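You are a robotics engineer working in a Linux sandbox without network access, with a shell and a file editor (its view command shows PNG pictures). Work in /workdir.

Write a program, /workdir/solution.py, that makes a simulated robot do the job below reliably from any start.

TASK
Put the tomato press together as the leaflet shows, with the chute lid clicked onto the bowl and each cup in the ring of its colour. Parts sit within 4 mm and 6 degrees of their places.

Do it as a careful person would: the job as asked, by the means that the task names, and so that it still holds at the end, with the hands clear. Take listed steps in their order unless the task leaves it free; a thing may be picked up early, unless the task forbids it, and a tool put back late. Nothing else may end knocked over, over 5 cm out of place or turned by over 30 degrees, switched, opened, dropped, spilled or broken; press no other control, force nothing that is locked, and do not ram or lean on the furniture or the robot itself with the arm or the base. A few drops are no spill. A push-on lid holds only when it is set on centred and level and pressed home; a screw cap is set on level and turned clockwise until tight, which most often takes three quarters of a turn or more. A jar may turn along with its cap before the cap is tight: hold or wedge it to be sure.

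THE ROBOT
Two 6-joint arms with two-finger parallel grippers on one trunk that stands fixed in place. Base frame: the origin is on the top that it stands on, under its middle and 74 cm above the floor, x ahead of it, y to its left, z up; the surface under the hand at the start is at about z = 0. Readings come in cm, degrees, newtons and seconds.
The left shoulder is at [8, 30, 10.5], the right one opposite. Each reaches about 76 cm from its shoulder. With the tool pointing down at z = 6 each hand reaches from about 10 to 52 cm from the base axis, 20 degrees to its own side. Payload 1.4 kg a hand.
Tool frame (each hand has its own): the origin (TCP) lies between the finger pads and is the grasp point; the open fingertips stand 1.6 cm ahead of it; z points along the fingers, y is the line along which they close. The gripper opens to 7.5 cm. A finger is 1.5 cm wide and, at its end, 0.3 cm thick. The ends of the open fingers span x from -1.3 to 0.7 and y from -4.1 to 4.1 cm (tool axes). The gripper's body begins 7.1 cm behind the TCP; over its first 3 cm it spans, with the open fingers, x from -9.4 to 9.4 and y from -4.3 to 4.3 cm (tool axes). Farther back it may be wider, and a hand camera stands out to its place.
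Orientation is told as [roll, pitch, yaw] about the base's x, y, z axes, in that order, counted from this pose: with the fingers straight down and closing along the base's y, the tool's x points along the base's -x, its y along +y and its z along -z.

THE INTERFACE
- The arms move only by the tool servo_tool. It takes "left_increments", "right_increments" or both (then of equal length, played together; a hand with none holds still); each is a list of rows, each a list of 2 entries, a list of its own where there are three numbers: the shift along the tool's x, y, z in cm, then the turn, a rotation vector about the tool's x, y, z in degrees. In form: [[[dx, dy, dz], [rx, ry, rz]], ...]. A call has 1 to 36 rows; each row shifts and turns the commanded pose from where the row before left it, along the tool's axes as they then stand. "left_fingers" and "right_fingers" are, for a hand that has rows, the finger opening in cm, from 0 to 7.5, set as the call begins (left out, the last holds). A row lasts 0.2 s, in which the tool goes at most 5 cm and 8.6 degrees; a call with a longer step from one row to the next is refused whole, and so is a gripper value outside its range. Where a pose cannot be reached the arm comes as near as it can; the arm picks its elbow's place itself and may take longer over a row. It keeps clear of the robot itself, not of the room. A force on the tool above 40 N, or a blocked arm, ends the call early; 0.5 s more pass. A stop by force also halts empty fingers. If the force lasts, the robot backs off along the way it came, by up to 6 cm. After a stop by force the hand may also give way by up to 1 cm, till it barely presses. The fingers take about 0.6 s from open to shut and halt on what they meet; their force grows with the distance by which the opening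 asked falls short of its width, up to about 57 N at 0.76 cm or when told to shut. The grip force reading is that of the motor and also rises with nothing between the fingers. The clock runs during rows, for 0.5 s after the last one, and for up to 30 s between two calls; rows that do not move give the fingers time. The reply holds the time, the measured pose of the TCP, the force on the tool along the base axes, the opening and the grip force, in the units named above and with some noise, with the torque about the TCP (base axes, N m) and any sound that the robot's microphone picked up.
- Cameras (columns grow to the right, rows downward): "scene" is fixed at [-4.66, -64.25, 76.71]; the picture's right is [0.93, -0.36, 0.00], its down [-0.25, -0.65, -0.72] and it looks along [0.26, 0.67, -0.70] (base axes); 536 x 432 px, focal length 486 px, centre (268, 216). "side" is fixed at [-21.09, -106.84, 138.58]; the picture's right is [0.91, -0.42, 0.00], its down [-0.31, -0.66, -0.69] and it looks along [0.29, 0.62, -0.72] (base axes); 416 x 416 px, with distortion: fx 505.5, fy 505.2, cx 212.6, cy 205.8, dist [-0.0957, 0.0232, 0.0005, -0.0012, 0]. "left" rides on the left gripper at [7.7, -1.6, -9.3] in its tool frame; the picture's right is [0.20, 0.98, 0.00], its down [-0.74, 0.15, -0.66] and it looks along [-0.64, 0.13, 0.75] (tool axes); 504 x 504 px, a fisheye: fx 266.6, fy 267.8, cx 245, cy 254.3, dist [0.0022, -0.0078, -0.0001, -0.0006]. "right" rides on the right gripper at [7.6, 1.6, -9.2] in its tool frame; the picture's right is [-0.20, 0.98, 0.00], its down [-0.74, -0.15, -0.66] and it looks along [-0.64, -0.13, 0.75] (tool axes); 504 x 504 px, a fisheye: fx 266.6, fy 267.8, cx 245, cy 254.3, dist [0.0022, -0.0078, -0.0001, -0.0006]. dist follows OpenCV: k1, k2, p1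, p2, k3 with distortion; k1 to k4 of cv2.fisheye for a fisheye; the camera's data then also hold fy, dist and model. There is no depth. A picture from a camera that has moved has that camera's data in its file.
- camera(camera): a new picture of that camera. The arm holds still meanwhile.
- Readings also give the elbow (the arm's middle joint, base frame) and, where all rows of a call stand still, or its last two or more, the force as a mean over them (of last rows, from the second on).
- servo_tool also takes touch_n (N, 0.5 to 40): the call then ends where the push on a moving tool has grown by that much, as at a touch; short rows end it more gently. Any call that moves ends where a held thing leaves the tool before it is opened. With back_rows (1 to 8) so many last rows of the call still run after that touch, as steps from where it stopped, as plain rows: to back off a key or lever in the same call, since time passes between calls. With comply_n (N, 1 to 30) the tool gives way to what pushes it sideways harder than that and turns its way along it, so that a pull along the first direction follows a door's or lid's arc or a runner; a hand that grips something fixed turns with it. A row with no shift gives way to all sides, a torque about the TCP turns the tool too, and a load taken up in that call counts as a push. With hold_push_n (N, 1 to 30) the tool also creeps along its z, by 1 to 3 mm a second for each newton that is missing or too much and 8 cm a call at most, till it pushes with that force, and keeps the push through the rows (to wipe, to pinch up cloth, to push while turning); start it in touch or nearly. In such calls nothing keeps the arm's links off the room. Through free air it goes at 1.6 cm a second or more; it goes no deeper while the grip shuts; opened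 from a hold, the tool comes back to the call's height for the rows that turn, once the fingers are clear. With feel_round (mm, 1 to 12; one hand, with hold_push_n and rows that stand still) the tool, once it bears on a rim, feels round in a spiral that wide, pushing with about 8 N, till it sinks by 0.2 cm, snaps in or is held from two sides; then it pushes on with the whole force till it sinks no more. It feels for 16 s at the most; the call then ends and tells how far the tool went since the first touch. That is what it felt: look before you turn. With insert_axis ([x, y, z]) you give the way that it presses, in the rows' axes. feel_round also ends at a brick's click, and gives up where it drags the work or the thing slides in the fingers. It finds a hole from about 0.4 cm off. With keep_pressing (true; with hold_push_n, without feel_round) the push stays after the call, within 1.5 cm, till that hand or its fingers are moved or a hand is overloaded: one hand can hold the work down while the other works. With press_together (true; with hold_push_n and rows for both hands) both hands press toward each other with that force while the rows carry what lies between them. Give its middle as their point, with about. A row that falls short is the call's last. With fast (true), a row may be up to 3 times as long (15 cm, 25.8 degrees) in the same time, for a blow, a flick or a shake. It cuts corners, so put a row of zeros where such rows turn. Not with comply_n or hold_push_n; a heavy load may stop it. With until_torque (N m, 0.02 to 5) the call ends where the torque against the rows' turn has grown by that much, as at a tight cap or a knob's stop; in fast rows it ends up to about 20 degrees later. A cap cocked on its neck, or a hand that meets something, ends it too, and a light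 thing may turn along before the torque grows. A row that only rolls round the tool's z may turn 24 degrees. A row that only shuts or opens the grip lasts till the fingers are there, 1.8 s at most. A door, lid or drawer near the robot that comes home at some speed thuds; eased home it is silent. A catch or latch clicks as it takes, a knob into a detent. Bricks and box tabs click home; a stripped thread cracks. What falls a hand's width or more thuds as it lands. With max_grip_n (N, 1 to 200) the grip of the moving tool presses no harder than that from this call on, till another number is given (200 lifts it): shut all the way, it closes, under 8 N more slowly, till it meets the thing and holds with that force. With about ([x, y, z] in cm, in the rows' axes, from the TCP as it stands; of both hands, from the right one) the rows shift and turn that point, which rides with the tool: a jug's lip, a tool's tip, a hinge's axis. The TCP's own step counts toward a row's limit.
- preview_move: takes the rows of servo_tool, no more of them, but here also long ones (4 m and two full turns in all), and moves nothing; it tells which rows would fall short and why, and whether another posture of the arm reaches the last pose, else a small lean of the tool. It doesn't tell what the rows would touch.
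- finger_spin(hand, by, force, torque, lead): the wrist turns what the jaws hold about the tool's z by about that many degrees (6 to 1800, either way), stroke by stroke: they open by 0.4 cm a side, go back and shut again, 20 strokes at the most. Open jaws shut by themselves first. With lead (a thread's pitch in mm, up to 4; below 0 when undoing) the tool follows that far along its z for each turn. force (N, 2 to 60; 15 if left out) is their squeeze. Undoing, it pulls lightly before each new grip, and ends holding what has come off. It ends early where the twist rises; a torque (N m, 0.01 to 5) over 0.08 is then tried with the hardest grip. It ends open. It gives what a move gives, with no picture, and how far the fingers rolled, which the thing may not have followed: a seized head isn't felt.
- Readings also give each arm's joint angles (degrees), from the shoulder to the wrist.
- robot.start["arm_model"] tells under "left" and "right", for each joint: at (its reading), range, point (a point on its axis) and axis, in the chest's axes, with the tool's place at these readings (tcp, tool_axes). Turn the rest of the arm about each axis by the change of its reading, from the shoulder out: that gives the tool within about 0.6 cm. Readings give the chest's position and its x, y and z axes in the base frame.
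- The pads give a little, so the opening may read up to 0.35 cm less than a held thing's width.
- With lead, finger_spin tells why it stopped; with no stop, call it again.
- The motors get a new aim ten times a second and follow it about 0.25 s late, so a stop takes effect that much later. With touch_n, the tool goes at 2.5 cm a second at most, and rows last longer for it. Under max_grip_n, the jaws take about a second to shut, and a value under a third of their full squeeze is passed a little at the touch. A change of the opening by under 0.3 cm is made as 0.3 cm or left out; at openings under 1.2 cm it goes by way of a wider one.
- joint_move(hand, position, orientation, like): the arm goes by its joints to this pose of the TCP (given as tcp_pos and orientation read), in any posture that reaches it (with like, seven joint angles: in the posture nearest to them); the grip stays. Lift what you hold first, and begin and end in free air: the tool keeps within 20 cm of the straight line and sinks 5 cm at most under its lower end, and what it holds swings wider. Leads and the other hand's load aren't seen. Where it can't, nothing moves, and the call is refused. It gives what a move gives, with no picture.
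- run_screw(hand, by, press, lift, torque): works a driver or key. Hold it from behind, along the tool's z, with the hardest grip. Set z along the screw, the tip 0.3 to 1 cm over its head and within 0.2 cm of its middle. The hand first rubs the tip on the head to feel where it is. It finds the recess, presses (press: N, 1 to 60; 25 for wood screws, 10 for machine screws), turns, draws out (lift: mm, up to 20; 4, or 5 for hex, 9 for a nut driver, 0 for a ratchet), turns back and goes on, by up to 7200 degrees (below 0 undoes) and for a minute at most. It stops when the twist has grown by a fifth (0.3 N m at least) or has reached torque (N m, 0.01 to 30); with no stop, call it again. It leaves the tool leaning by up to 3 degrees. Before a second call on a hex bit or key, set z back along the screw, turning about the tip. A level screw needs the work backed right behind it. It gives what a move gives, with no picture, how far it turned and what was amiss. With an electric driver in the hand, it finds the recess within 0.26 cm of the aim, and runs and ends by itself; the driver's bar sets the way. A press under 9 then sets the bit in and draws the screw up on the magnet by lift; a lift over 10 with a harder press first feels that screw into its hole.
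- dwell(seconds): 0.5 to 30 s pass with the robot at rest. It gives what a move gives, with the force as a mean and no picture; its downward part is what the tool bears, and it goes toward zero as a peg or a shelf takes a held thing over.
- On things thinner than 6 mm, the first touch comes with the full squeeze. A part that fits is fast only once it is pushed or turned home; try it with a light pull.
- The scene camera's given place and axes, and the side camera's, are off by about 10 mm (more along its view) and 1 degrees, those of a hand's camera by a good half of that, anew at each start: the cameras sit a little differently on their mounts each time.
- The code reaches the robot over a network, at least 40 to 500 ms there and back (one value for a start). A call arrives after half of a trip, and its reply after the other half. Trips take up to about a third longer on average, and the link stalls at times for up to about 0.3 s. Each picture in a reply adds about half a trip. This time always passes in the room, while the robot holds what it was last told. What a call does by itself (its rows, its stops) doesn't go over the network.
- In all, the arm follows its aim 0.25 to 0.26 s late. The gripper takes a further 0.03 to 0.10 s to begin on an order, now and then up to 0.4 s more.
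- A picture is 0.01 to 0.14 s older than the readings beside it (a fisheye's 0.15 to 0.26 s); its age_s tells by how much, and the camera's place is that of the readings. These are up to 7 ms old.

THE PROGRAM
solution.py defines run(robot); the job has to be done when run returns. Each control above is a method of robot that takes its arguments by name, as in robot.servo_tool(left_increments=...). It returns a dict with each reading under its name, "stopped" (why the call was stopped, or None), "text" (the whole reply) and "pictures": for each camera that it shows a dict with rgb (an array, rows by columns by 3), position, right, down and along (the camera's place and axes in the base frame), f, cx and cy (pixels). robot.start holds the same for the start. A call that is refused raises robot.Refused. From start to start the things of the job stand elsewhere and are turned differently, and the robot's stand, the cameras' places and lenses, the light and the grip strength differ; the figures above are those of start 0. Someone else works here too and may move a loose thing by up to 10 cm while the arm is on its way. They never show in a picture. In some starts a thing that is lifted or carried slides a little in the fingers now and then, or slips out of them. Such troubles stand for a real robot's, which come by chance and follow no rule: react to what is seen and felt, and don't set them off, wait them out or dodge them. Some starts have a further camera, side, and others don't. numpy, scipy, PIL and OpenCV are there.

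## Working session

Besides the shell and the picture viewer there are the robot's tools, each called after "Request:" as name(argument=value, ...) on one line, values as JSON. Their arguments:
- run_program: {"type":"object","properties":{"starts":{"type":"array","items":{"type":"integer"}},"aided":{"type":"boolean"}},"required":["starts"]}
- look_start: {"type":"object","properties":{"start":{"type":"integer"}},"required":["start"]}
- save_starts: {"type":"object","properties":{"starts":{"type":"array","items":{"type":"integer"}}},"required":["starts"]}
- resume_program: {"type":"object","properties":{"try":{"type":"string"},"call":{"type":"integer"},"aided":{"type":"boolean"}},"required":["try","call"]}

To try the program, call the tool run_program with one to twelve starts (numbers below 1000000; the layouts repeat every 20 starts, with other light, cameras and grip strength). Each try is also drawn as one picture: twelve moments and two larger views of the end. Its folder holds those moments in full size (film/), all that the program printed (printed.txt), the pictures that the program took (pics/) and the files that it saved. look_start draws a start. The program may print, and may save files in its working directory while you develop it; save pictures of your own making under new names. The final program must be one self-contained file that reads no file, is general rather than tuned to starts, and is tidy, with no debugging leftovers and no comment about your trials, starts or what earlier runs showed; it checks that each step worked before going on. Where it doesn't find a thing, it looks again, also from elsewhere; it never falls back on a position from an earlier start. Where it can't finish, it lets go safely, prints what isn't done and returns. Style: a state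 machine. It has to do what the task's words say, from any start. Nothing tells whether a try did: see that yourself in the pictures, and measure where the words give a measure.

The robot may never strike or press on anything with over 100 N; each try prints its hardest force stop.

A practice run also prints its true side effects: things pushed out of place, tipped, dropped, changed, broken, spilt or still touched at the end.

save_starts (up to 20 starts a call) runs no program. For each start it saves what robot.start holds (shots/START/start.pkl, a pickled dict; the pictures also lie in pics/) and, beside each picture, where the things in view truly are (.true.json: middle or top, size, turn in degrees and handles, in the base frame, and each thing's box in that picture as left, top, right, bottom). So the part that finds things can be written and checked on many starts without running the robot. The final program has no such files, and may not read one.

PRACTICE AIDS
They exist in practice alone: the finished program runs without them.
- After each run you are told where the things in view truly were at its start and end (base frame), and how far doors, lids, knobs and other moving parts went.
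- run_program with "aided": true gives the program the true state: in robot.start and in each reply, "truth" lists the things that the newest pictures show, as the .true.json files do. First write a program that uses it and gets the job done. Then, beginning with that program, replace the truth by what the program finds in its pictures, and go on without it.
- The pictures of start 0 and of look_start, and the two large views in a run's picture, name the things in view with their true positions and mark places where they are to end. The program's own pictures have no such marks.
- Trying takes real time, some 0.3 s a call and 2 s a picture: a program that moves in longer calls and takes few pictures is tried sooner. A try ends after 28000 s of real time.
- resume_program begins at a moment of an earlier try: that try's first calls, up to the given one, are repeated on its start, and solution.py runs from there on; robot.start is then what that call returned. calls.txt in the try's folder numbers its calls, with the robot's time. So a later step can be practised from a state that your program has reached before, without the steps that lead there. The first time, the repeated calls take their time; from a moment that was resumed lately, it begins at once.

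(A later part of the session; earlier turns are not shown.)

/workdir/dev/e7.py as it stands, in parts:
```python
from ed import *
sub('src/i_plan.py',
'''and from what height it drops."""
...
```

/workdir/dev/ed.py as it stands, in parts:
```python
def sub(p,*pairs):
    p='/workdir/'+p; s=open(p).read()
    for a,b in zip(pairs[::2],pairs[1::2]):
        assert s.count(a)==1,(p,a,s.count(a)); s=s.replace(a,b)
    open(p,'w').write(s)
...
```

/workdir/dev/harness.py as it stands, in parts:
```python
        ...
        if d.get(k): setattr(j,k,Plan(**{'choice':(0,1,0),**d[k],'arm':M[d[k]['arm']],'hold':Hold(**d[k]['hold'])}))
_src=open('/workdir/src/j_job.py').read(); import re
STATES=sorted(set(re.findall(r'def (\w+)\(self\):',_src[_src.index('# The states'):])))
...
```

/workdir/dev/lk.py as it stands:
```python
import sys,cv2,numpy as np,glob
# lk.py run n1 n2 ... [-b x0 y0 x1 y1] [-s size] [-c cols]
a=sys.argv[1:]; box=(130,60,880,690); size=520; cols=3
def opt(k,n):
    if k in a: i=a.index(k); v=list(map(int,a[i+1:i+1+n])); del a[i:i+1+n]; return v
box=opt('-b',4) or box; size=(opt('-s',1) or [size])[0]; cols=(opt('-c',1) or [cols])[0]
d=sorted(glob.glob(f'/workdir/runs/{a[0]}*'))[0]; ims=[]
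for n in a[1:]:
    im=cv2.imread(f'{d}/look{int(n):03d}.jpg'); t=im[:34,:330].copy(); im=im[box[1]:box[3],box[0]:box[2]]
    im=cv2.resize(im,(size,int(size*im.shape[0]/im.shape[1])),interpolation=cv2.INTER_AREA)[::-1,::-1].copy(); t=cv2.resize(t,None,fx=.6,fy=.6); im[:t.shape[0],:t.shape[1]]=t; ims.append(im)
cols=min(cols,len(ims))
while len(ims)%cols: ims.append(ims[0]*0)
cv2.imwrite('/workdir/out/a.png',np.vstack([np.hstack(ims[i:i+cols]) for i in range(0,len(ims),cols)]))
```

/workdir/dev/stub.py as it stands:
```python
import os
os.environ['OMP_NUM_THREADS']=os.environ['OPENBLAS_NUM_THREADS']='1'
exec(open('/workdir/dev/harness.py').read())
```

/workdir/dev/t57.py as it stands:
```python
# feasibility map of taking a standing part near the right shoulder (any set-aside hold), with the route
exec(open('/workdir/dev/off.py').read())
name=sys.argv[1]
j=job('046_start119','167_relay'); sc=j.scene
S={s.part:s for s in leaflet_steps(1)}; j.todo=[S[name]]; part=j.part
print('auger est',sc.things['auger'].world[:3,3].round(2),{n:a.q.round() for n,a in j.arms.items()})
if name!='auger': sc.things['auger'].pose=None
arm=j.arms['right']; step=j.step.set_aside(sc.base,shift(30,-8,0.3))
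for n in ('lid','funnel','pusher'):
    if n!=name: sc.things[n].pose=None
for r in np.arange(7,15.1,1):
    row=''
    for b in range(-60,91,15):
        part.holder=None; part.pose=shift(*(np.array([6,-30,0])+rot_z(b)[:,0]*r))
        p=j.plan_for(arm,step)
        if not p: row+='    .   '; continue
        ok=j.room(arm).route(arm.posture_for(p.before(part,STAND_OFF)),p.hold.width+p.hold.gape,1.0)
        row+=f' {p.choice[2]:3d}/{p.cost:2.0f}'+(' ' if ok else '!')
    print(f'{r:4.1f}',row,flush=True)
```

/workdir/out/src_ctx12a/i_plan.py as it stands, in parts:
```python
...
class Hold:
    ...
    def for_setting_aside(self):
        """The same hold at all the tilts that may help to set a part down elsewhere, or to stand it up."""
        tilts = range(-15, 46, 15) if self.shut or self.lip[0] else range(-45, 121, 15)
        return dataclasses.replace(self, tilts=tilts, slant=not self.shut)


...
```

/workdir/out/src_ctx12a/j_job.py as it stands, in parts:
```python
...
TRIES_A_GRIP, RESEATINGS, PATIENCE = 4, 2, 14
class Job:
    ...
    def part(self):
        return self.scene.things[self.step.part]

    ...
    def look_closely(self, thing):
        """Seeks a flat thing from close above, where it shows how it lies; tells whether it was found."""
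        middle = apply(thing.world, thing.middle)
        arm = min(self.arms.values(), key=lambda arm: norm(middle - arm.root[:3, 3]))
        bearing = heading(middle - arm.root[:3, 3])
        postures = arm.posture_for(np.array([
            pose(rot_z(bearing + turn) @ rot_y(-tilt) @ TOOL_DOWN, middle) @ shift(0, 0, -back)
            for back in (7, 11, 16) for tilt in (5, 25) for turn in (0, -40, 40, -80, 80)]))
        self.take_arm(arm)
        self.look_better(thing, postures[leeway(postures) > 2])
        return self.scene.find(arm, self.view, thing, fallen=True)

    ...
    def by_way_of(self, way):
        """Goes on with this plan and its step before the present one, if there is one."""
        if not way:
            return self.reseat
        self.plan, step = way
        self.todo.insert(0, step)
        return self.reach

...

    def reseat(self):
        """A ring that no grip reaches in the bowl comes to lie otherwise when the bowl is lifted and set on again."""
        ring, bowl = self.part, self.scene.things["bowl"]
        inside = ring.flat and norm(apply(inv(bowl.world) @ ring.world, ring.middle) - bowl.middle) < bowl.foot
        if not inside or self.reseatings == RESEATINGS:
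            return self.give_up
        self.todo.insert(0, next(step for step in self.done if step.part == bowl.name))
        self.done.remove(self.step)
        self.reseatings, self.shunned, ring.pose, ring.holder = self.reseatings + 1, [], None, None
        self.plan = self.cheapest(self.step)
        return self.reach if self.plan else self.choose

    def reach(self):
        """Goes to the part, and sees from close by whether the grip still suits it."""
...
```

```bash
cd /workdir/dev; export OMP_NUM_THREADS=1 OPENBLAS_NUM_THREADS=1; cat > ed1.py <<'E'
from ed import *
sub('src/i_plan.py',
'''        """The same hold at all the tilts that may help to set a part down elsewhere, or to stand it up."""
''','''        """The same hold at all the tilts that may help to set a part down elsewhere, or to stand it up.

        Close to a shoulder, only a narrow range of them near the upright is within reach."""
''',
'tilts=tilts, slant=not self.shut)','tilts=(*tilts, -10, -5, 5), slant=not self.shut)')
sub('src/j_job.py',
'''        if not way:
            return self.reseat
''','''        if not way:
            return self.reseat if self.part.flat else self.look_again
''',
'''    def reseat(self):
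''','''    def look_again(self):
        """A part that no grip reaches may stand otherwise than it seemed from afar."""
        if self.setbacks >= TRIES_A_GRIP:
            return self.give_up
        self.look_closely(self.part)
        return self.choose

    def reseat(self):
''',
'inside = ring.flat and norm(','inside = norm(',
'"""Seeks a flat thing from close above, where it shows how it lies; tells whether it was found."""',
'"""Seeks a thing from close above, where it shows how it lies; tells whether it was found."""')
E
python ed1.py; cd ..; python dev/t57.py auger; cat dev/harness.py
```

```text
auger est [ 16.85 -28.28   0.02] {'left': array([38.,  8., 71., 74., 84., -4.]), 'right': array([-35., -27., 100.,  85.,  90.,   0.])}
 7.0     .       .       .       .       .       .       .       .       .       .       .   
 8.0     .       .       .       .       .       .       .       .       .     -5/ 9  -10/ 8 
 9.0   -5/ 7   -5/ 8     .       .       .       .     -5/ 8   -5/ 7  -10/ 7  -10/ 6  -15/ 6 
10.0  -10/ 6  -10/ 6  -10/ 6   -5/ 6  -10/ 6  -10/ 6  -10/ 6  -10/ 6  -15/ 6  -15/ 6  -15/ 6 
11.0  -10/ 6  -10/ 5  -10/ 6  -10/ 5  -10/ 5  -15/ 5  -15/ 5  -15/ 5  -15/ 5  -15/ 5  -15/ 5 
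12.0  -10/ 5  -10/ 5  -10/ 5  -10/ 5  -10/ 5  -10/ 5  -10/ 5  -15/ 5  -10/ 5  -10/ 5    0/ 5 
13.0  -10/ 5  -10/ 5  -10/ 5  -10/ 5  -10/ 5  -10/ 4  -10/ 4  -10/ 4    0/ 4    0/ 5    0/ 5 
14.0    0/ 4    0/ 4    0/ 4    0/ 4    0/ 4    0/ 4    0/ 4    0/ 4    0/ 4    0/ 4    0/ 4 
15.0    0/ 4    0/ 4    0/ 4    0/ 4    0/ 4    0/ 4    0/ 4    0/ 4    0/ 4    0/ 4    0/ 4 
# dev harness: logs, overlays, state dumps, resume
import sys; sys.path.insert(0,'/workdir/dev')
for _f in ('/workdir/dev/lib.py',): exec(open(_f).read())
from sv import NAMES,tpose
import builtins,traceback
cv2.setNumThreads(1)
CFG=json.load(open('/workdir/dev/cfg.json'))
TM={}; LOG=open('log.txt','w'); TILES=[]; ST={'calls':0,'looks':0,'state':'','truth':{},'reply':None}
def log(*a): builtins.print(*a,file=LOG,flush=True)
def print(*a,**k):
    builtins.print(*a,**k)
    if not k: log('!!',*a)
def f2(v): return ' '.join(f'{x:.2f}' for x in np.ravel(v))
class Proxy:
    def __init__(s,r): s._r=r; s.start=r.start; s.Refused=r.Refused
    def __getattr__(s,k):
        f=getattr(s._r,k)
        def g(**kw):
            ST['calls']+=1; t0=time.time(); r=f(**kw); TM[k]=TM.get(k,0)+time.time()-t0; TM['n'+k]=TM.get('n'+k,0)+1; TM['rows']=TM.get('rows',0)+sum(len(v) for a,v in kw.items() if 'incre' in a)
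            if k!='camera': ST['reply']=r
            if r.get('truth'):
                T=r['truth']; T=T['things'] if isinstance(T,dict) else T
                ST['truth']={**{n:t for n,t in ST['truth'].items() if 'base' in n},**{t['name']:t for t in T}}
            odd=[l for l in r['text'].split('\n') if l and not l.startswith(('left_','right_','t:','chest','head','left joints allow','right joints allow','truth','taken'))]
            if odd and k!='camera': log('    ##',k,{a:b for a,b in kw.items() if 'incre' not in a and a not in('like','position','orientation')},' | '.join(odd)[:400])
            return r
        return g
def wrapm(cls,name,after):
    f=getattr(cls,name)
    def g(s,*a,**k):
        r=f(s,*a,**k); after(s,r,*a,**k); return r
    g.__name__=name; setattr(cls,name,g)
def after_follow(s,r,postures,free=True,push=0,**k):
    e=(forward(s.side,s.q)-forward(s.side,postures[-1]))[:3,3]; R=ST['reply']
    log(f'    move#{ST["calls"]} {s.name[0]} n{len(postures)} err {f2(e)} dq {np.abs(s.q-postures[-1]).max():.1f} F {R[s.name+"_force"]} w {s.width}'+('' if free else f' push {push}'))
    builtins.print(json.dumps(dict(c=ST['calls'],arm=s.name,free=bool(free),push=float(push),n=len(postures),causes=ST.pop('causes',None),short=(postures[-1]-s.q).tolist(),lag=(inverse(s.side,s.aim)-s.q).tolist(),est=s.lag.tolist(),q=s.q.tolist(),held=ST.get('held'),at=list(s.weight_at),F=R[s.name+'_force'],T=R[s.name+'_ft_torque'])),file=LAGS,flush=True)
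wrapm(Arm,'follow',after_follow)
wrapm(Arm,'learn_lag',lambda s,r,causes,*a: ST.update(causes=causes.tolist())); LAGS=open('lags.jsonl','w')
wrapm(Scene,'put',lambda s,r,t,h,*a: ST.update(held=t.name if isinstance(h,Arm) else None if ST.get('held')==t.name else ST.get('held')))
wrapm(Arm,'set_fingers',lambda s,r,*a,**k: log(f'    fingers {a[0]:.2f} -> {s.width} {ST["reply"][s.name+"_grasp_force"]}'))
_accept=Scene.accept; FITS=[]
def accept(s,arm,view,thing,f,floor):
    M=inv(arm.camera)@thing.world; r=_accept(s,arm,view,thing,f,floor)
    if r is not None: FITS.append((thing,r,f,gap(M,f.pose),s.blockers(arm,thing)))
    return r
Scene.accept=accept
wrapm(Scene,'find',lambda s,r,arm,view,thing,*a,**k: ST['state']!='survey' and log('    find',thing.name,k or '',r,f2(thing.world[:3,3])+f' tilt {tilt_of(thing.world):.0f}' if r else ''))
def after_look(j,r,watched=None,*a,**k):
    ST['looks']+=1; arm=j.arm
    log(f'  look{ST["looks"]}#{ST["calls"]} {arm.name[0]}',r,'; '.join(f"{t.name} {f.score:.2f}/{f.count:.0f} d{np.linalg.norm(g[:3]):.2f} a{np.linalg.norm(g[3:5]):.1f}"+('' if ok else ' MISS') for t,ok,f,g,b in FITS))
    if j.todo and j.plan and j.part.pose is not None:
        O=j.off_seat(j.step); off=f'off seat {f2(O[:3,3])} tilt {tilt_of(O):.1f} yaw {heading(O[:,0]):.1f}'
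        if j.holding: log('     inhand',f2(gap(inv(j.plan.grip),j.part.pose)),'|',off)
        elif j.part.holder is not None: log('     '+off)
        T=ST['truth']; n=NAMES[j.part.name]
        if n in T and NAMES['base'] in T:
            t=T[n]; B=tpose('base',T[NAMES['base']]); E=inv(j.scene.base.world)@j.part.world; log('     truth',f2(apply(inv(B),t['centre'])),t['foot_top_z'],'tilt',t['tilt'],'yaw',round(wrap(t['yaw']-T[NAMES['base']]['yaw']),1),'| est',f2(apply(E,[0,-.45*(j.part.name=='bowl'),t['size'][2]/2])),f'yaw {heading(E[:,0]):.0f}')
    im=np.ascontiguousarray(cv2.resize((255*(j.view.rgb[:,:,::-1]/255.)**.75).astype(np.uint8),None,fx=2,fy=2,interpolation=cv2.INTER_CUBIC))
    for t,ok,f,g,b in FITS:
        for u in Outline(j.view,t.solids,f.pose,b,300).pixels: cv2.circle(im,tuple(np.rint((2*u+.5)*8).astype(int)),8,((255,0,255) if t is watched else (0,255,255)) if ok else (0,0,255),-1,cv2.LINE_AA,3)
    cv2.putText(im,f'{ST["looks"]} {j.step.part if j.todo else ""} {ST["state"]}',(5,25),0,.8,(0,255,255),2)
    cv2.imwrite(f'look{ST["looks"]:03d}.jpg',im,[1,85]); FITS.clear()
wrapm(Job,'look',after_look)
def dump(j):
    b=j.scene.belief; nm=lambda h:None if h is None else h.name
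    return dict(cov=b.cov,rows={m.name:r for m,r in b.rows.items()},calls=ST['calls'],looks=ST['looks'],red=j.scene.red_side,
        steps={k:[(s.part,s.seat,s.period,s.offered) if s.aside else s.part for s in getattr(j,k)] for k in('todo','done')},
        arms={n:{k:v for k,v in vars(a).items() if k not in('robot','belief')} for n,a in j.arms.items()},arm=j.arm.name,
        things={n:(t.pose,nm(t.holder),t.turn_proof,[s.frame for s in t.solids],t.astray) for n,t in j.scene.things.items()},
        job={k:v for k,v in vars(j).items() if k not in('robot','scene','arms','arm','view','plan','taken','todo','done','undone')},view=j.view and j.view.lens,
        plan=j.plan and {**vars(j.plan),'arm':j.plan.arm.name,'hold':vars(j.plan.hold)},taken=j.taken and {**vars(j.taken),'arm':j.taken.arm.name,'hold':vars(j.taken.hold)},state=ST['state'])
def load(j,d):
    b=j.scene.belief; M={**j.arms,**j.scene.things,None:None}
    b.cov=d['cov']; b.rows={M[n]:r for n,r in d['rows'].items()}; ST['calls']=d['calls']; ST['looks']=d['looks']; j.scene.red_side=d['red']
    for n,a in d['arms'].items(): vars(j.arms[n]).update(a)
    for n,(p,h,tp,fr,*ast) in d['things'].items():
        t=M[n]; t.pose,t.holder,t.turn_proof=p,M[h],tp; t.astray=bool(ast and ast[0])
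    S={s.part:s for s in leaflet_steps(math.copysign(1,d['red']))}
    for k,v in d['steps'].items(): setattr(j,k,[S[s] if isinstance(s,str) else S[s[0]].offer(j.scene.base,j.scene.base.world@s[1]) if s[3:]==(True,) else S[s[0]].set_aside(j.scene.base,j.scene.base.world@s[1],s[2]) for s in v])
    vars(j).update(d['job']); j.arm=M[d['arm']]
    if d['view'] is not None: j.view=View({**d['view'],'rgb':cv2.imdecode(d['view']['rgb'],1) if d['view']['rgb'].ndim<3 else d['view']['rgb']})
    for k in('plan','taken'):
        if d.get(k): setattr(j,k,Plan(**{'choice':(0,1,0),**d[k],'arm':M[d[k]['arm']],'hold':Hold(**d[k]['hold'])}))
_src=open('/workdir/src/j_job.py').read(); import re
STATES=sorted(set(re.findall(r'def (\w+)\(self\):',_src[_src.index('# The states'):])))
def wraps(n):
    f=getattr(Job,n)
    def g(j):
        ST['state']=n; d=dump(j)
        if d['view'] is not None: d['view']={**d['view'],'rgb':cv2.imencode('.jpg',j.view.rgb,[1,97 if n in('seek','lost') else 30])[1]}
        pickle.dump(d,open(f'state{ST["calls"]:03d}_{n}.pkl','wb'))
        log(f'{n} #{ST["calls"]}',(j.step.part+' aside'*j.step.aside) if j.todo else '',f'{time.time()-T0:.0f}s')
        if n=='choose' and j.todo and j.step.part==CFG.get('until'): return None
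        r=f(j)
        if n=='begin': FITS.clear(); log('  missing',[t.name for t in j.scene.things.values() if t.pose is None],'red',round(j.scene.red_side))
        if n in('choose','reach','carry') and j.plan: p=j.plan; log(f'  plan {p.arm.name} tilt {tilt_of(p.grip@pose(TOOL_DOWN)):.0f} drop {p.drop} cost {p.cost:.1f}')
        return r
    g.__name__=n; setattr(Job,n,g)
for _n in STATES: wraps(_n)
T0=time.time()
if CFG.get('extra'): exec(open(CFG['extra']).read())
def run(robot):
    global T0; T0=time.time()
    r=Proxy(robot)
    try:
        if CFG.get('resume'):
            d=pickle.load(open(CFG['resume'],'rb')); r.start=start(0); j=Job(r); load(j,d); j.run(getattr(j,d['state']))
        else:
            j=Job(r); j.run(j.rise)
    except Exception: log('!! CRASH',traceback.format_exc()); raise
    log('end',f'{time.time()-T0:.0f}s',{k:round(v) for k,v in TM.items()},'cpu',round(time.process_time()))
```

```bash
cd /workdir; echo '{}' > dev/cfg.json; cp dev/stub.py solution.py
```

```text
(no output)
```

Request:
run_program(starts=[99,139,159,94,95,96,97,98,120,121,123,125])

```text
start 99: the program ran to its end; ended at 759 s after 260 calls; force stops 0; side effects: none; picture: runs/047_start99/film.png
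truly, at the start (base frame, cm): tomato press base middle [33.2, 8.8, 7.5], turned -86.0 degrees; green skin cup middle [26.2, -15.4, 3.9], turned -83.0 degrees; red sauce cup middle [30.4, -30.6, 3.9], turned 72.0 degrees; press bowl middle [37.6, 45.9, 3.5], turned -86.0 degrees; shaft seal middle [28.4, 25.3, 1.0], turned -175.0 degrees; wiper cage middle [39.4, 30.4, 3.6], turned -86.0 degrees; sieve basket middle [21.3, 49.1, 4.2], turned -111.0 degrees; press auger middle [16.2, -27.7, 3.7], turned -110.0 degrees; feed funnel middle [43.6, -31.1, 2.2], turned -83.0 degrees; tomato pusher middle [23.2, 36.2, 4.4], turned -86.0 degrees; chute lid middle [41.7, -16.0, 4.7], turned -83.0 degrees; white drying tray middle [35.9, -24.2, 0.6], turned -83.0 degrees; green drying tray middle [31.9, 38.3, 0.6], turned -86.0 degrees; press leaflet middle [59.3, 8.9, 13.3], turned -90.0 degrees
truly, at the end (base frame, cm): tomato press base middle [33.2, 8.8, 7.5], turned -86.0 degrees; green skin cup middle [26.5, 14.1, 4.0], turned -73.0 degrees; red sauce cup middle [27.2, 2.6, 4.0], turned 83.0 degrees; press bowl middle [35.7, 8.9, 13.1], turned -85.0 degrees; shaft seal middle [36.2, 9.0, 11.1], turned 162.0 degrees; wiper cage middle [36.1, 8.9, 13.7], turned -145.0 degrees; sieve basket middle [36.1, 9.0, 14.3], turned 108.0 degrees; feed funnel middle [36.1, 9.0, 24.5], turned -77.0 degrees; tomato pusher middle [36.2, 8.9, 23.7], turned -117.0 degrees; chute lid middle [36.2, 8.9, 19.7], turned -63.0 degrees; white drying tray middle [35.9, -24.2, 0.6], turned -83.0 degrees; green drying tray middle [31.9, 38.3, 0.6], turned -86.0 degrees
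seal: it isn't where it was
auger: no grip takes it from where it is to its seat
The press is put together.

start 139: the program ran to its end; ended at 802 s after 266 calls; force stops 0; side effects: none; picture: runs/047_start139/film.png
truly, at the start (base frame, cm): tomato press base middle [33.2, 8.8, 7.5], turned -86.0 degrees; green skin cup middle [26.2, -15.4, 3.9], turned -83.0 degrees; red sauce cup middle [30.4, -30.6, 3.9], turned 72.0 degrees; press bowl middle [37.6, 45.9, 3.5], turned -86.0 degrees; shaft seal middle [28.4, 25.3, 1.0], turned -175.0 degrees; wiper cage middle [39.4, 30.4, 3.6], turned -86.0 degrees; sieve basket middle [21.3, 49.1, 4.2], turned -111.0 degrees; press auger middle [16.2, -27.7, 3.7], turned -110.0 degrees; feed funnel middle [43.6, -31.1, 2.2], turned -83.0 degrees; tomato pusher middle [23.2, 36.2, 4.4], turned -86.0 degrees; chute lid middle [41.7, -16.0, 4.7], turned -83.0 degrees; white drying tray middle [35.9, -24.2, 0.6], turned -83.0 degrees; green drying tray middle [31.9, 38.3, 0.6], turned -86.0 degrees; press leaflet middle [59.3, 8.9, 13.3], turned -90.0 degrees
truly, at the end (base frame, cm): tomato press base middle [33.2, 8.8, 7.5], turned -86.0 degrees; green skin cup middle [26.6, 14.2, 4.0], turned -69.0 degrees; red sauce cup middle [27.2, 2.7, 4.0], turned 88.0 degrees; press bowl middle [35.7, 9.0, 13.1], turned -87.0 degrees; shaft seal middle [36.2, 9.0, 11.1], turned -136.0 degrees; wiper cage middle [36.2, 9.0, 13.7], turned -147.0 degrees; sieve basket middle [36.2, 8.9, 14.3], turned 120.0 degrees; press auger middle [36.2, 9.0, 15.6], turned -146.0 degrees; feed funnel middle [36.1, 9.0, 24.5], turned -79.0 degrees; tomato pusher middle [36.0, 9.0, 23.7], turned -120.0 degrees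; chute lid middle [36.1, 9.0, 19.7], turned -65.0 degrees; white drying tray middle [35.9, -24.2, 0.6], turned -83.0 degrees; green drying tray middle [31.9, 38.3, 0.6], turned -86.0 degrees
auger: no grip takes it from where it is to its seat
The press is put together.

start 159: the program ran to its end; ended at 739 s after 256 calls; force stops 0; side effects: none; picture: runs/047_start159/film.png
truly, at the start (base frame, cm): tomato press base middle [33.2, 8.8, 7.5], turned -86.0 degrees; green skin cup middle [26.2, -15.4, 3.9], turned -83.0 degrees; red sauce cup middle [30.4, -30.6, 3.9], turned 72.0 degrees; press bowl middle [37.6, 45.9, 3.5], turned -86.0 degrees; shaft seal middle [28.4, 25.3, 1.0], turned -175.0 degrees; wiper cage middle [39.4, 30.4, 3.6], turned -86.0 degrees; sieve basket middle [21.3, 49.1, 4.2], turned -111.0 degrees; press auger middle [16.2, -27.7, 3.7], turned -110.0 degrees; feed funnel middle [43.6, -31.1, 2.2], turned -83.0 degrees; tomato pusher middle [23.2, 36.2, 4.4], turned -86.0 degrees; chute lid middle [41.7, -16.0, 4.7], turned -83.0 degrees; white drying tray middle [35.9, -24.2, 0.6], turned -83.0 degrees; green drying tray middle [31.9, 38.3, 0.6], turned -86.0 degrees; press leaflet middle [59.3, 8.9, 13.3], turned -90.0 degrees
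truly, at the end (base frame, cm): tomato press base middle [33.2, 8.8, 7.5], turned -86.0 degrees; green skin cup middle [26.5, 14.1, 4.0], turned -72.0 degrees; red sauce cup middle [27.2, 2.7, 4.0], turned 85.0 degrees; press bowl middle [35.7, 8.9, 13.1], turned -87.0 degrees; shaft seal middle [36.2, 9.0, 11.1], turned -105.0 degrees; wiper cage middle [36.1, 8.9, 13.7], turned -146.0 degrees; sieve basket middle [36.3, 9.0, 14.3], turned 119.0 degrees; press auger middle [36.2, 9.0, 15.6], turned -145.0 degrees; feed funnel middle [36.2, 8.9, 24.5], turned -78.0 degrees; tomato pusher middle [36.2, 8.9, 23.7], turned -119.0 degrees; chute lid middle [36.1, 8.9, 19.7], turned -64.0 degrees; white drying tray middle [35.9, -24.2, 0.6], turned -83.0 degrees; green drying tray middle [31.9, 38.3, 0.6], turned -86.0 degrees
seal: it left the fingers over its seat
auger: no grip takes it from where it is to its seat
The press is put together.

start 94: the program ran to its end; ended at 605 s after 227 calls; force stops 0; side effects: none; picture: runs/047_start94/film.png
truly, at the start (base frame, cm): tomato press base middle [33.9, -21.2, 7.5], turned -87.0 degrees; green skin cup middle [24.7, -45.6, 3.9], turned -76.0 degrees; red sauce cup middle [30.1, -64.8, 3.9], turned -64.0 degrees; press bowl middle [38.1, 16.4, 3.5], turned -89.0 degrees; shaft seal middle [28.6, 0.2, 1.0], turned 30.0 degrees; wiper cage middle [39.2, 0.8, 3.6], turned -89.0 degrees; sieve basket middle [23.1, 17.8, 4.2], turned -89.0 degrees; press auger middle [7.4, -59.5, 3.7], turned 38.0 degrees; feed funnel middle [41.9, -57.5, 2.2], turned -83.0 degrees; tomato pusher middle [19.8, 7.6, 4.4], turned 166.0 degrees; chute lid middle [40.1, -44.5, 4.7], turned -76.0 degrees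; white drying tray middle [35.3, -53.3, 0.6], turned -76.0 degrees; green drying tray middle [32.1, 9.1, 0.6], turned -89.0 degrees
truly, at the end (base frame, cm): tomato press base middle [33.9, -21.2, 7.5], turned -87.0 degrees; green skin cup middle [27.4, -15.7, 4.0], turned 3.0 degrees; red sauce cup middle [27.8, -27.2, 4.0], turned 44.0 degrees; press bowl middle [36.6, -21.1, 13.1], turned -87.0 degrees; shaft seal middle [36.9, -21.0, 11.1], turned 34.0 degrees; wiper cage middle [37.1, -21.1, 13.7], turned -147.0 degrees; sieve basket middle [36.8, -21.0, 14.3], turned -157.0 degrees; press auger middle [37.0, -21.0, 15.6], turned 153.0 degrees; feed funnel middle [37.0, -21.0, 24.5], turned -26.0 degrees; tomato pusher middle [37.1, -21.0, 23.7], turned 107.0 degrees; chute lid middle [37.0, -21.1, 19.7], turned -32.0 degrees; white drying tray middle [35.3, -53.3, 0.6], turned -76.0 degrees; green drying tray middle [32.1, 9.1, 0.6], turned -89.0 degrees; press leaflet middle [59.4, -20.3, 13.3], turned -91.0 degrees
The press is put together.

start 95: the program ran to its end; ended at 558 s after 228 calls; force stops 0; side effects: none; picture: runs/047_start95/film.png
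truly, at the start (base frame, cm): tomato press base middle [33.2, 18.8, 7.5], turned -86.0 degrees; green skin cup middle [25.7, -1.4, 3.9], turned -141.0 degrees; red sauce cup middle [17.9, -15.3, 3.5], turned 68.0 degrees; press bowl middle [37.2, 57.0, 3.5], turned -86.0 degrees; shaft seal middle [23.4, 36.0, 1.0], turned -50.0 degrees; wiper cage middle [41.2, 40.6, 3.6], turned 173.0 degrees; sieve basket middle [22.1, 57.6, 4.2], turned -86.0 degrees; press auger middle [28.7, -16.2, 4.1], turned 75.0 degrees; feed funnel middle [40.0, -21.2, 2.2], turned -92.0 degrees; tomato pusher middle [24.6, 46.7, 4.4], turned -84.0 degrees; chute lid middle [42.5, -3.4, 4.7], turned -82.0 degrees; white drying tray middle [36.8, -11.7, 0.6], turned -82.0 degrees; press leaflet middle [60.4, 20.5, 13.3], turned -86.0 degrees; green drying tray middle [31.5, 49.4, 0.6], turned -86.0 degrees
truly, at the end (base frame, cm): tomato press base middle [33.2, 18.8, 7.5], turned -86.0 degrees; green skin cup middle [26.5, 24.2, 4.0], turned -138.0 degrees; red sauce cup middle [27.3, 12.7, 4.0], turned 157.0 degrees; press bowl middle [35.8, 19.0, 13.1], turned -87.0 degrees; shaft seal middle [36.2, 19.0, 11.1], turned 16.0 degrees; wiper cage middle [36.4, 19.0, 13.7], turned 152.0 degrees; sieve basket middle [36.3, 18.9, 14.3], turned -167.0 degrees; press auger middle [36.2, 19.0, 15.6], turned 93.0 degrees; feed funnel middle [36.3, 19.0, 24.5], turned -69.0 degrees; tomato pusher middle [36.3, 19.0, 23.7], turned 144.0 degrees; chute lid middle [36.3, 19.0, 19.7], turned -65.0 degrees; green drying tray middle [31.5, 49.4, 0.6], turned -86.0 degrees; press leaflet middle [60.4, 20.5, 13.3], turned -86.0 degrees; white drying tray middle [36.8, -11.7, 0.6], turned -82.0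 degrees
The press is put together.

start 96: the program ran to its end; ended at 543 s after 224 calls; force stops 0; side effects: none; picture: runs/047_start96/film.png
truly, at the start (base frame, cm): tomato press base middle [38.2, -26.2, 7.5], turned -86.0 degrees; green skin cup middle [35.3, -46.2, 3.9], turned 172.0 degrees; red sauce cup middle [12.5, -56.9, 3.5], turned 176.0 degrees; press bowl middle [43.1, 13.3, 3.6], turned -131.0 degrees; shaft seal middle [35.1, -8.8, 1.0], turned 90.0 degrees; wiper cage middle [44.4, -4.6, 3.6], turned -86.0 degrees; sieve basket middle [27.6, 11.5, 4.2], turned -86.0 degrees; press auger middle [33.2, -69.3, 4.1], turned -10.0 degrees; feed funnel middle [45.0, -66.0, 2.2], turned 86.0 degrees; tomato pusher middle [27.9, -8.7, 4.4], turned 48.0 degrees; chute lid middle [47.5, -48.7, 4.7], turned -85.0 degrees; green drying tray middle [36.9, 3.3, 0.6], turned -86.0 degrees; white drying tray middle [41.4, -56.7, 0.6], turned -85.0 degrees
truly, at the end (base frame, cm): tomato press base middle [38.2, -26.2, 7.5], turned -86.0 degrees; green skin cup middle [31.5, -20.9, 4.0], turned -155.0 degrees; red sauce cup middle [32.3, -32.3, 4.0], turned -78.0 degrees; press bowl middle [40.9, -26.0, 13.1], turned -87.0 degrees; shaft seal middle [41.3, -26.0, 11.1], turned 161.0 degrees; wiper cage middle [41.3, -26.1, 13.7], turned -87.0 degrees; sieve basket middle [41.1, -25.9, 14.3], turned -148.0 degrees; press auger middle [41.2, -26.0, 15.6], turned 34.0 degrees; feed funnel middle [41.3, -26.0, 24.5], turned 130.0 degrees; tomato pusher middle [41.3, -26.2, 23.7], turned 77.0 degrees; chute lid middle [41.3, -26.0, 19.7], turned -60.0 degrees; white drying tray middle [41.4, -56.7, 0.6], turned -85.0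 degrees; green drying tray middle [36.9, 3.3, 0.6], turned -86.0 degrees; press leaflet middle [65.2, -25.9, 13.3], turned -90.0 degrees
The press is put together.

start 97: the program ran to its end; ended at 353 s after 107 calls; force stops 0; side effects: none; picture: runs/047_start97/film.png
truly, at the start (base frame, cm): tomato press base middle [35.4, 13.9, 7.5], turned -89.0 degrees; green skin cup middle [26.0, -4.6, 3.9], turned 27.0 degrees; red sauce cup middle [26.5, -22.7, 3.9], turned 179.0 degrees; press bowl middle [37.9, 52.4, 3.5], turned -84.0 degrees; shaft seal middle [28.6, 30.3, 1.0], turned -107.0 degrees; wiper cage middle [39.4, 35.4, 3.6], turned -86.0 degrees; sieve basket middle [20.8, 53.7, 4.2], turned -26.0 degrees; press auger middle [17.5, -20.9, 3.7], turned -87.0 degrees; feed funnel middle [41.2, -24.2, 2.2], turned -137.0 degrees; tomato pusher middle [23.2, 41.2, 4.4], turned -86.0 degrees; chute lid middle [41.9, -7.8, 4.7], turned -86.0 degrees; white drying tray middle [35.6, -15.6, 0.6], turned -86.0 degrees; green drying tray middle [31.9, 43.3, 0.6], turned -86.0 degrees; press leaflet middle [60.6, 16.1, 13.3], turned -87.0 degrees
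truly, at the end (base frame, cm): tomato press base middle [35.4, 13.9, 7.5], turned -89.0 degrees; green skin cup middle [28.9, 19.7, 4.0], turned 41.0 degrees; red sauce cup middle [29.2, 8.1, 4.0], turned 170.0 degrees; press bowl middle [38.0, 14.0, 13.1], turned -90.0 degrees; shaft seal middle [33.8, 21.5, 3.5], turned 36.0 degrees; wiper cage middle [36.5, 39.9, 3.6], turned -85.0 degrees; sieve basket middle [20.8, 53.7, 4.2], turned -26.0 degrees; press auger middle [17.5, -20.9, 3.7], turned -87.0 degrees; feed funnel middle [41.2, -24.2, 2.2], turned -137.0 degrees; tomato pusher middle [23.2, 41.2, 4.4], turned -86.0 degrees; chute lid middle [41.9, -7.8, 4.7], turned -86.0 degrees; green drying tray middle [31.9, 43.3, 0.6], turned -86.0 degrees; white drying tray middle [35.6, -15.6, 0.6], turned -86.0 degrees; press leaflet middle [60.6, 16.1, 13.3], turned -87.0 degrees
seal: it left the fingers over its seat
seal: it isn't plainly seen on its seat
seal: no grip takes it from where it is to its seat
Not put in place: seal, cage, sieve, auger, lid, funnel, pusher.

start 98: the program ran to its end; ended at 610 s after 237 calls; force stops 0; side effects: none; picture: runs/047_start98/film.png
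truly, at the start (base frame, cm): tomato press base middle [33.3, 18.6, 7.5], turned -87.0 degrees; green skin cup middle [26.9, -1.4, 3.9], turned -104.0 degrees; red sauce cup middle [27.0, -13.2, 3.9], turned -85.0 degrees; press bowl middle [35.3, 55.8, 3.5], turned -8.0 degrees; shaft seal middle [22.2, 38.0, 1.0], turned -88.0 degrees; wiper cage middle [32.8, 39.8, 3.6], turned 101.0 degrees; sieve basket middle [21.6, 56.8, 4.2], turned -88.0 degrees; press auger middle [8.7, -9.0, 3.7], turned -107.0 degrees; feed funnel middle [40.9, -23.1, 2.2], turned -162.0 degrees; tomato pusher middle [21.9, 46.4, 4.4], turned -88.0 degrees; chute lid middle [41.6, -4.4, 4.7], turned -85.0 degrees; green drying tray middle [30.7, 48.3, 0.6], turned -88.0 degrees; white drying tray middle [35.5, -12.4, 0.6], turned -85.0 degrees
truly, at the end (base frame, cm): tomato press base middle [33.3, 18.6, 7.5], turned -87.0 degrees; green skin cup middle [26.7, 24.0, 4.0], turned -99.0 degrees; red sauce cup middle [27.2, 12.6, 4.0], turned -96.0 degrees; press bowl middle [35.8, 18.7, 13.1], turned -87.0 degrees; shaft seal middle [36.2, 18.7, 11.1], turned -33.0 degrees; wiper cage middle [36.3, 18.7, 13.7], turned 92.0 degrees; sieve basket middle [36.3, 18.7, 14.3], turned 159.0 degrees; press auger middle [36.3, 18.7, 15.6], turned -28.0 degrees; feed funnel middle [36.2, 18.8, 24.5], turned -142.0 degrees; tomato pusher middle [36.3, 18.8, 23.7], turned 134.0 degrees; chute lid middle [36.2, 18.7, 19.7], turned -67.0 degrees; green drying tray middle [30.7, 48.3, 0.6], turned -88.0 degrees; white drying tray middle [35.5, -12.4, 0.6], turned -85.0 degrees; press leaflet middle [58.6, 30.6, 13.3], turned -87.0 degrees
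The press is put together.

start 120: the program ran to its end; ended at 652 s after 235 calls; force stops 0; side effects: none; picture: runs/047_start120/film.png
truly, at the start (base frame, cm): tomato press base middle [33.2, 8.8, 7.5], turned -86.0 degrees; green skin cup middle [21.4, -11.8, 3.9], turned 87.0 degrees; red sauce cup middle [24.9, -22.2, 3.9], turned -86.0 degrees; press bowl middle [37.2, 46.3, 3.5], turned -86.0 degrees; shaft seal middle [23.4, 28.2, 1.0], turned -86.0 degrees; wiper cage middle [38.1, 30.5, 3.6], turned 17.0 degrees; sieve basket middle [19.8, 45.9, 4.2], turned -115.0 degrees; press auger middle [22.9, -34.3, 4.1], turned -12.0 degrees; feed funnel middle [40.6, -29.0, 2.2], turned -86.0 degrees; tomato pusher middle [20.9, 35.2, 4.4], turned 107.0 degrees; chute lid middle [36.8, -15.9, 4.7], turned 91.0 degrees; white drying tray middle [33.3, -21.7, 0.6], turned -86.0 degrees; green drying tray middle [31.5, 38.7, 0.6], turned -86.0 degrees; press leaflet middle [60.4, 10.5, 13.3], turned -86.0 degrees
truly, at the end (base frame, cm): tomato press base middle [33.2, 8.8, 7.5], turned -86.0 degrees; green skin cup middle [26.5, 14.2, 4.0], turned 114.0 degrees; red sauce cup middle [27.2, 2.7, 4.0], turned -101.0 degrees; press bowl middle [35.8, 8.9, 13.1], turned -85.0 degrees; shaft seal middle [36.2, 8.9, 11.1], turned -8.0 degrees; wiper cage middle [36.3, 8.8, 13.7], turned -24.0 degrees; sieve basket middle [36.1, 9.0, 14.3], turned 108.0 degrees; press auger middle [36.2, 9.0, 15.6], turned -28.0 degrees; feed funnel middle [36.2, 8.9, 24.5], turned -86.0 degrees; tomato pusher middle [36.1, 8.9, 23.7], turned 70.0 degrees; chute lid middle [36.2, 8.9, 19.7], turned 106.0 degrees; white drying tray middle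 [33.3, -21.7, 0.6], turned -86.0 degrees; green drying tray middle [31.5, 38.7, 0.6], turned -86.0 degrees
red cup: it isn't where it was
The press is put together.

start 121: the program ran to its end; ended at 791 s after 281 calls; force stops 0; side effects: none; picture: runs/047_start121/film.png
truly, at the start (base frame, cm): tomato press base middle [33.2, 8.8, 7.5], turned -86.0 degrees; green skin cup middle [29.0, -13.0, 3.9], turned -136.0 degrees; red sauce cup middle [27.8, -24.3, 3.9], turned -86.0 degrees; press bowl middle [35.0, 46.7, 3.5], turned -83.0 degrees; shaft seal middle [25.7, 26.6, 1.0], turned -17.0 degrees; wiper cage middle [36.2, 29.5, 3.6], turned -164.0 degrees; sieve basket middle [20.0, 46.5, 4.2], turned -83.0 degrees; press auger middle [18.1, -31.3, 3.7], turned 160.0 degrees; feed funnel middle [47.3, -34.6, 2.2], turned -105.0 degrees; tomato pusher middle [21.2, 36.2, 4.4], turned -83.0 degrees; chute lid middle [42.6, -15.8, 4.7], turned -86.0 degrees; white drying tray middle [36.4, -23.7, 0.6], turned -86.0 degrees; green drying tray middle [29.8, 38.8, 0.6], turned -83.0 degrees; press leaflet middle [60.1, 9.8, 13.3], turned -90.0 degrees
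truly, at the end (base frame, cm): tomato press base middle [33.2, 8.8, 7.5], turned -86.0 degrees; green skin cup middle [26.5, 14.1, 4.0], turned -117.0 degrees; red sauce cup middle [27.2, 2.8, 4.0], turned -96.0 degrees; press bowl middle [35.8, 9.0, 13.1], turned -87.0 degrees; shaft seal middle [36.2, 9.0, 11.1], turned -104.0 degrees; wiper cage middle [36.2, 9.0, 13.7], turned 93.0 degrees; sieve basket middle [36.2, 9.2, 14.3], turned 135.0 degrees; press auger middle [36.2, 9.0, 15.6], turned 155.0 degrees; feed funnel middle [36.2, 9.0, 24.5], turned -11.0 degrees; tomato pusher middle [36.2, 9.0, 23.7], turned -123.0 degrees; chute lid middle [36.2, 9.0, 19.7], turned -67.0 degrees; green drying tray middle [29.8, 38.8, 0.6], turned -83.0 degrees; white drying tray middle [36.4, -23.7, 0.6], turned -86.0 degrees; press leaflet middle [60.1, 9.8, 13.3], turned -90.0 degrees
auger: no grip takes it from where it is to its seat
pusher: no grip takes it from where it is to its seat
The press is put together.

start 123: the program ran to its end; ended at 749 s after 289 calls; force stops 0; side effects: none; picture: runs/047_start123/film.png
truly, at the start (base frame, cm): tomato press base middle [33.2, 18.8, 7.5], turned -86.0 degrees; green skin cup middle [27.1, -4.9, 3.9], turned -84.0 degrees; red sauce cup middle [27.9, -18.0, 3.9], turned 29.0 degrees; press bowl middle [38.2, 55.5, 3.5], turned -88.0 degrees; shaft seal middle [20.3, 35.6, 1.0], turned -45.0 degrees; wiper cage middle [36.0, 40.2, 3.6], turned -84.0 degrees; sieve basket middle [23.2, 56.6, 4.2], turned -88.0 degrees; press auger middle [11.2, -17.2, 3.7], turned 180.0 degrees; feed funnel middle [44.9, -24.0, 2.2], turned 172.0 degrees; tomato pusher middle [23.5, 46.3, 4.4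], turned -88.0 degrees; chute lid middle [42.6, -6.0, 4.7], turned -84.0 degrees; white drying tray middle [36.5, -14.0, 0.6], turned -84.0 degrees; press leaflet middle [59.8, 22.6, 13.3], turned -90.0 degrees; green drying tray middle [32.3, 48.1, 0.6], turned -88.0 degrees
truly, at the end (base frame, cm): tomato press base middle [33.2, 18.8, 7.5], turned -86.0 degrees; green skin cup middle [26.5, 24.1, 4.0], turned -82.0 degrees; red sauce cup middle [27.2, 12.7, 4.0], turned 72.0 degrees; press bowl middle [35.9, 19.0, 13.1], turned -86.0 degrees; shaft seal middle [36.2, 19.1, 11.1], turned -152.0 degrees; wiper cage middle [36.3, 19.1, 13.7], turned -145.0 degrees; sieve basket middle [36.0, 19.1, 14.3], turned -171.0 degrees; press auger middle [36.3, 19.0, 15.6], turned -86.0 degrees; feed funnel middle [36.3, 19.0, 24.5], turned -177.0 degrees; tomato pusher middle [36.2, 19.1, 23.7], turned 112.0 degrees; chute lid middle [36.3, 19.0, 19.7], turned -63.0 degrees; green drying tray middle [32.3, 48.1, 0.6], turned -88.0 degrees; white drying tray middle [36.5, -14.1, 0.6], turned -84.0 degrees; press leaflet middle [59.8, 22.6, 13.3], turned -90.0 degrees
red cup: it isn't where it was
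seal: no grip takes it from where it is to its seat
pusher: as it is held, it can't be set on its seat
pusher: as it is held, it can't be set on its seat
The press is put together.

start 125: the program ran to its end; ended at 664 s after 239 calls; force stops 0; side effects: none; picture: runs/047_start125/film.png
truly, at the start (base frame, cm): tomato press base middle [32.3, 14.0, 7.5], turned -86.0 degrees; green skin cup middle [24.0, -11.4, 3.9], turned 67.0 degrees; red sauce cup middle [31.8, -29.9, 3.9], turned -170.0 degrees; press bowl middle [37.6, 50.9, 3.5], turned -86.0 degrees; shaft seal middle [22.1, 34.8, 1.0], turned -175.0 degrees; wiper cage middle [39.4, 35.4, 3.6], turned -86.0 degrees; sieve basket middle [22.6, 51.5, 4.2], turned -86.0 degrees; press auger middle [16.4, -24.1, 3.7], turned 120.0 degrees; feed funnel middle [47.4, -27.6, 2.2], turned -85.0 degrees; tomato pusher middle [23.2, 41.2, 4.4], turned -86.0 degrees; chute lid middle [41.4, -9.6, 4.7], turned -84.0 degrees; white drying tray middle [35.3, -17.6, 0.6], turned -84.0 degrees; green drying tray middle [31.9, 43.3, 0.6], turned -86.0 degrees; press leaflet middle [60.5, 16.1, 13.3], turned -91.0 degrees
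truly, at the end (base frame, cm): tomato press base middle [32.3, 14.0, 7.5], turned -86.0 degrees; green skin cup middle [25.4, 19.2, 4.0], turned 79.0 degrees; red sauce cup middle [26.4, 7.8, 4.0], turned -134.0 degrees; press bowl middle [34.9, 14.1, 13.1], turned -87.0 degrees; shaft seal middle [35.3, 14.1, 11.1], turned 141.0 degrees; wiper cage middle [35.4, 14.1, 13.7], turned -146.0 degrees; sieve basket middle [35.3, 14.1, 14.3], turned 146.0 degrees; press auger middle [35.3, 14.1, 15.6], turned -145.0 degrees; feed funnel middle [35.3, 14.2, 24.5], turned -94.0 degrees; tomato pusher middle [35.4, 14.2, 23.7], turned 131.0 degrees; chute lid middle [35.3, 14.2, 19.7], turned -69.0 degrees; green drying tray middle [31.9, 43.3, 0.6], turned -86.0 degrees; white drying tray middle [35.3, -17.6, 0.6], turned -84.0 degrees; press leaflet middle [60.5, 16.1, 13.3], turned -91.0 degrees
seal: no grip takes it from where it is to its seat
The press is put together.
```

```bash
cd /workdir; grep -n "seal" runs/047_start97/log.txt | head -3; awk '/^choose.*seal/{f=1} f' runs/047_start97/log.txt | cut -c1-230 | head -90
```

```text
39:  look4#29 r True red cup 0.76/147 d0.10 a0.2; green cup 0.84/80 d0.22 a0.5; base 0.75/338 d0.35 a0.5; lid 0.76/140 d0.09 a0.2; seal 0.70/36 d0.11 a0.0
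44:  look5#31 r True red cup 0.78/148 d0.05 a0.1; green cup 0.88/80 d0.05 a0.3; base 0.76/344 d0.08 a0.3; lid 0.77/138 d0.07 a0.2; seal 0.68/35 d0.04 a0.0
54:  look6#37 r True red cup 0.76/128 d0.25 a0.2; green cup 0.87/79 d0.11 a0.2; base 0.75/339 d0.05 a0.2; lid 0.79/146 d0.05 a0.1; seal 0.70/35 d0.04 a0.0
choose #83 seal 614s
  plan left tilt 14 drop 0.5 cost 14.0
reach #83 seal 617s
    move#84 l n28 err 0.05 0.16 -0.02 dq 0.3 F [-0.4, -2.0, 1.8] w 5.5
  look19#85 l True seal 0.86/108 d0.40 a0.4; green cup 0.80/90 d0.26 a0.7; red cup 0.81/48 d0.12 a0.5; base 0.82/147 d0.11 a0.1; cage 0.78/334 d0.14 a0.2; pusher 0.78/35 d0.15 a0.1
  plan left tilt 14 drop 0.5 cost 14.2
grasp #85 seal 633s
    move#86 l n4 err -0.06 0.01 -0.07 dq 0.2 F [-0.2, 1.5, 2.6] w 5.5
  look20#87 l True seal 0.86/108 d0.14 a0.1; green cup 0.85/92 d0.12 a0.6; red cup 0.42/18 d0.03 a0.0 MISS; base 0.81/139 d0.09 a0.2; cage 0.76/258 d0.07 a0.3; pusher 0.81/26 d0.04 a0.0
    move#88 l n2 err 0.08 -0.08 0.12 dq 0.3 F [1.0, 1.9, 2.3] w 5.5
    move#89 l n4 err -0.17 0.02 0.05 dq 0.5 F [-0.5, -0.8, 4.2] w 5.5 push 0.0
    move#90 l n2 err -0.14 0.02 0.08 dq 0.3 F [-5.0, -0.5, 0.8] w 5.5
    move#91 l n2 err -0.13 0.04 0.08 dq 0.3 F [-4.0, -1.2, 1.4] w 5.5
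    fingers 4.00 -> 4.03 1.5
    move#93 l n6 err -0.12 0.00 -0.16 dq 0.5 F [-0.8, 0.2, -3.3] w 4.03
  look21#94 l True seal 0.75/102 d0.11 a2.4; green cup 0.83/76 d0.06 a0.1; red cup 0.50/38 d0.12 a0.1; base 0.76/112 d0.07 a0.1; cage 0.76/275 d0.06 a0.0; pusher 0.85/24 d0.03 a0.1
     inhand -0.02 -0.07 -0.10 -2.17 0.46 -0.24 | off seat -16.67 -9.41 -7.42 tilt 2.4 yaw -83.0
carry #94 seal 670s
    ## servo_tool {} heard: thud
    move#95 l n31 err 0.01 -0.12 -0.03 dq 0.6 F [-6.4, 3.0, -4.3] w 4.0
  look22#96 l False seal 0.22/101 d0.08 a0.2 MISS; green cup 0.77/40 d0.23 a0.1; red cup 0.68/85 d0.25 a0.2; base 0.81/160 d0.10 a0.2; bowl 0.69/278 d0.06 a0.1
     inhand -0.02 -0.07 -0.10 -2.17 0.46 -0.24 | off seat 0.21 -0.11 6.92 tilt 0.5 yaw -20.1
  plan left tilt 14 drop 0.3 cost 14.2
lost #96 seal 688s
!! seal: it left the fingers over its seat
release #96 seal 688s
    fingers 5.24 -> 5.3 0.1
    move#98 l n4 err -0.04 0.06 0.04 dq 0.3 F [-5.8, 2.3, -5.2] w 5.3 push 0.0
check #98 seal 692s
  look23#99 l False seal 0.39/54 d0.40 a0.3 MISS; green cup 0.74/38 d0.07 a0.2; red cup 0.68/79 d0.14 a0.1; base 0.80/151 d0.10 a0.1; bowl 0.71/283 d0.06 a0.1
     off seat -0.00 -0.00 0.00 tilt 0.0 yaw -20.1
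    move#100 l n4 err -0.11 0.04 0.20 dq 0.4 F [-1.1, -0.9, -3.6] w 5.3
  look24#101 l False seal 0.31/44 d0.64 a1.5 MISS; base 0.73/82 d0.08 a0.2; bowl 0.76/232 d0.05 a0.1
     off seat 0.00 -0.00 0.00 tilt 0.0 yaw -20.1
!! seal: it isn't plainly seen on its seat
seek #101 seal 712s
    find seal {'fallen': True} False 
    move#102 l n4 err 0.00 -0.00 0.01 dq 0.3 F [3.8, -1.9, 3.4] w 5.3
  look25#103 l False seal 0.38/65 d1.18 a2.6 MISS; red cup 0.68/45 d0.13 a0.1; base 0.76/111 d0.10 a0.1; bowl 0.71/246 d0.03 a0.1
    find seal {'fallen': True} True 34.71 19.68 2.81 tilt 81
    move#104 l n25 err -0.08 0.09 -0.00 dq 0.6 F [3.8, 0.8, 2.4] w 5.3
  look26#105 l True seal 0.79/28 d2.79 a18.4; seal 0.52/92 d0.64 a2.3; green cup 0.73/87 d0.06 a0.3; red cup 0.48/19 d0.04 a0.2 MISS; base 0.82/224 d0.18 a0.3; bowl 0.68/123 d0.13 a0.2; cage 0.88/17 d0.12 a0.1
    find seal {'fallen': True} True 34.58 20.68 3.56 tilt 101
choose #105 seal 803s
!! seal: no grip takes it from where it is to its seat
relay #105 seal 804s
reseat #105 seal 857s
give_up #105 seal 857s
finish #105  857s
    move#106 l n26 err 0.01 -0.02 -0.08 dq 0.2 F [1.7, 1.0, 1.8] w 5.3
  look27#107 l None seal 0.85/91 d0.98 a24.4; green cup 0.72/76 d0.07 a0.1; red cup 0.77/65 d0.05 a0.2; base 0.78/215 d0.05 a0.1; bowl 0.64/125 d0.08 a0.3; funnel 0.74/62 d0.10 a0.0; lid 0.71/86 d0.06 a0.0; cage 0.74/214 d0.05 a0.
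report #107  892s
!! Not put in place: seal, cage, sieve, auger, lid, funnel, pusher.
end 892s {'servo_tool': 324, 'nservo_tool': 72, 'rows': 684, 'joint_move': 2, 'njoint_move': 2, 'camera': 66, 'ncamera': 33} cpu 160
```

```bash
cd /workdir; python dev/lk.py 047_start97 21 22 25 26 27 -s 500 -c 3; ls runs/047_start97/film
```

```text
00_0s.png
01_35s.png
02_56s.png
03_87s.png
04_105s.png
05_124s.png
06_161s.png
07_179s.png
08_216s.png
09_259s.png
10_290s.png
11_353s.png
```

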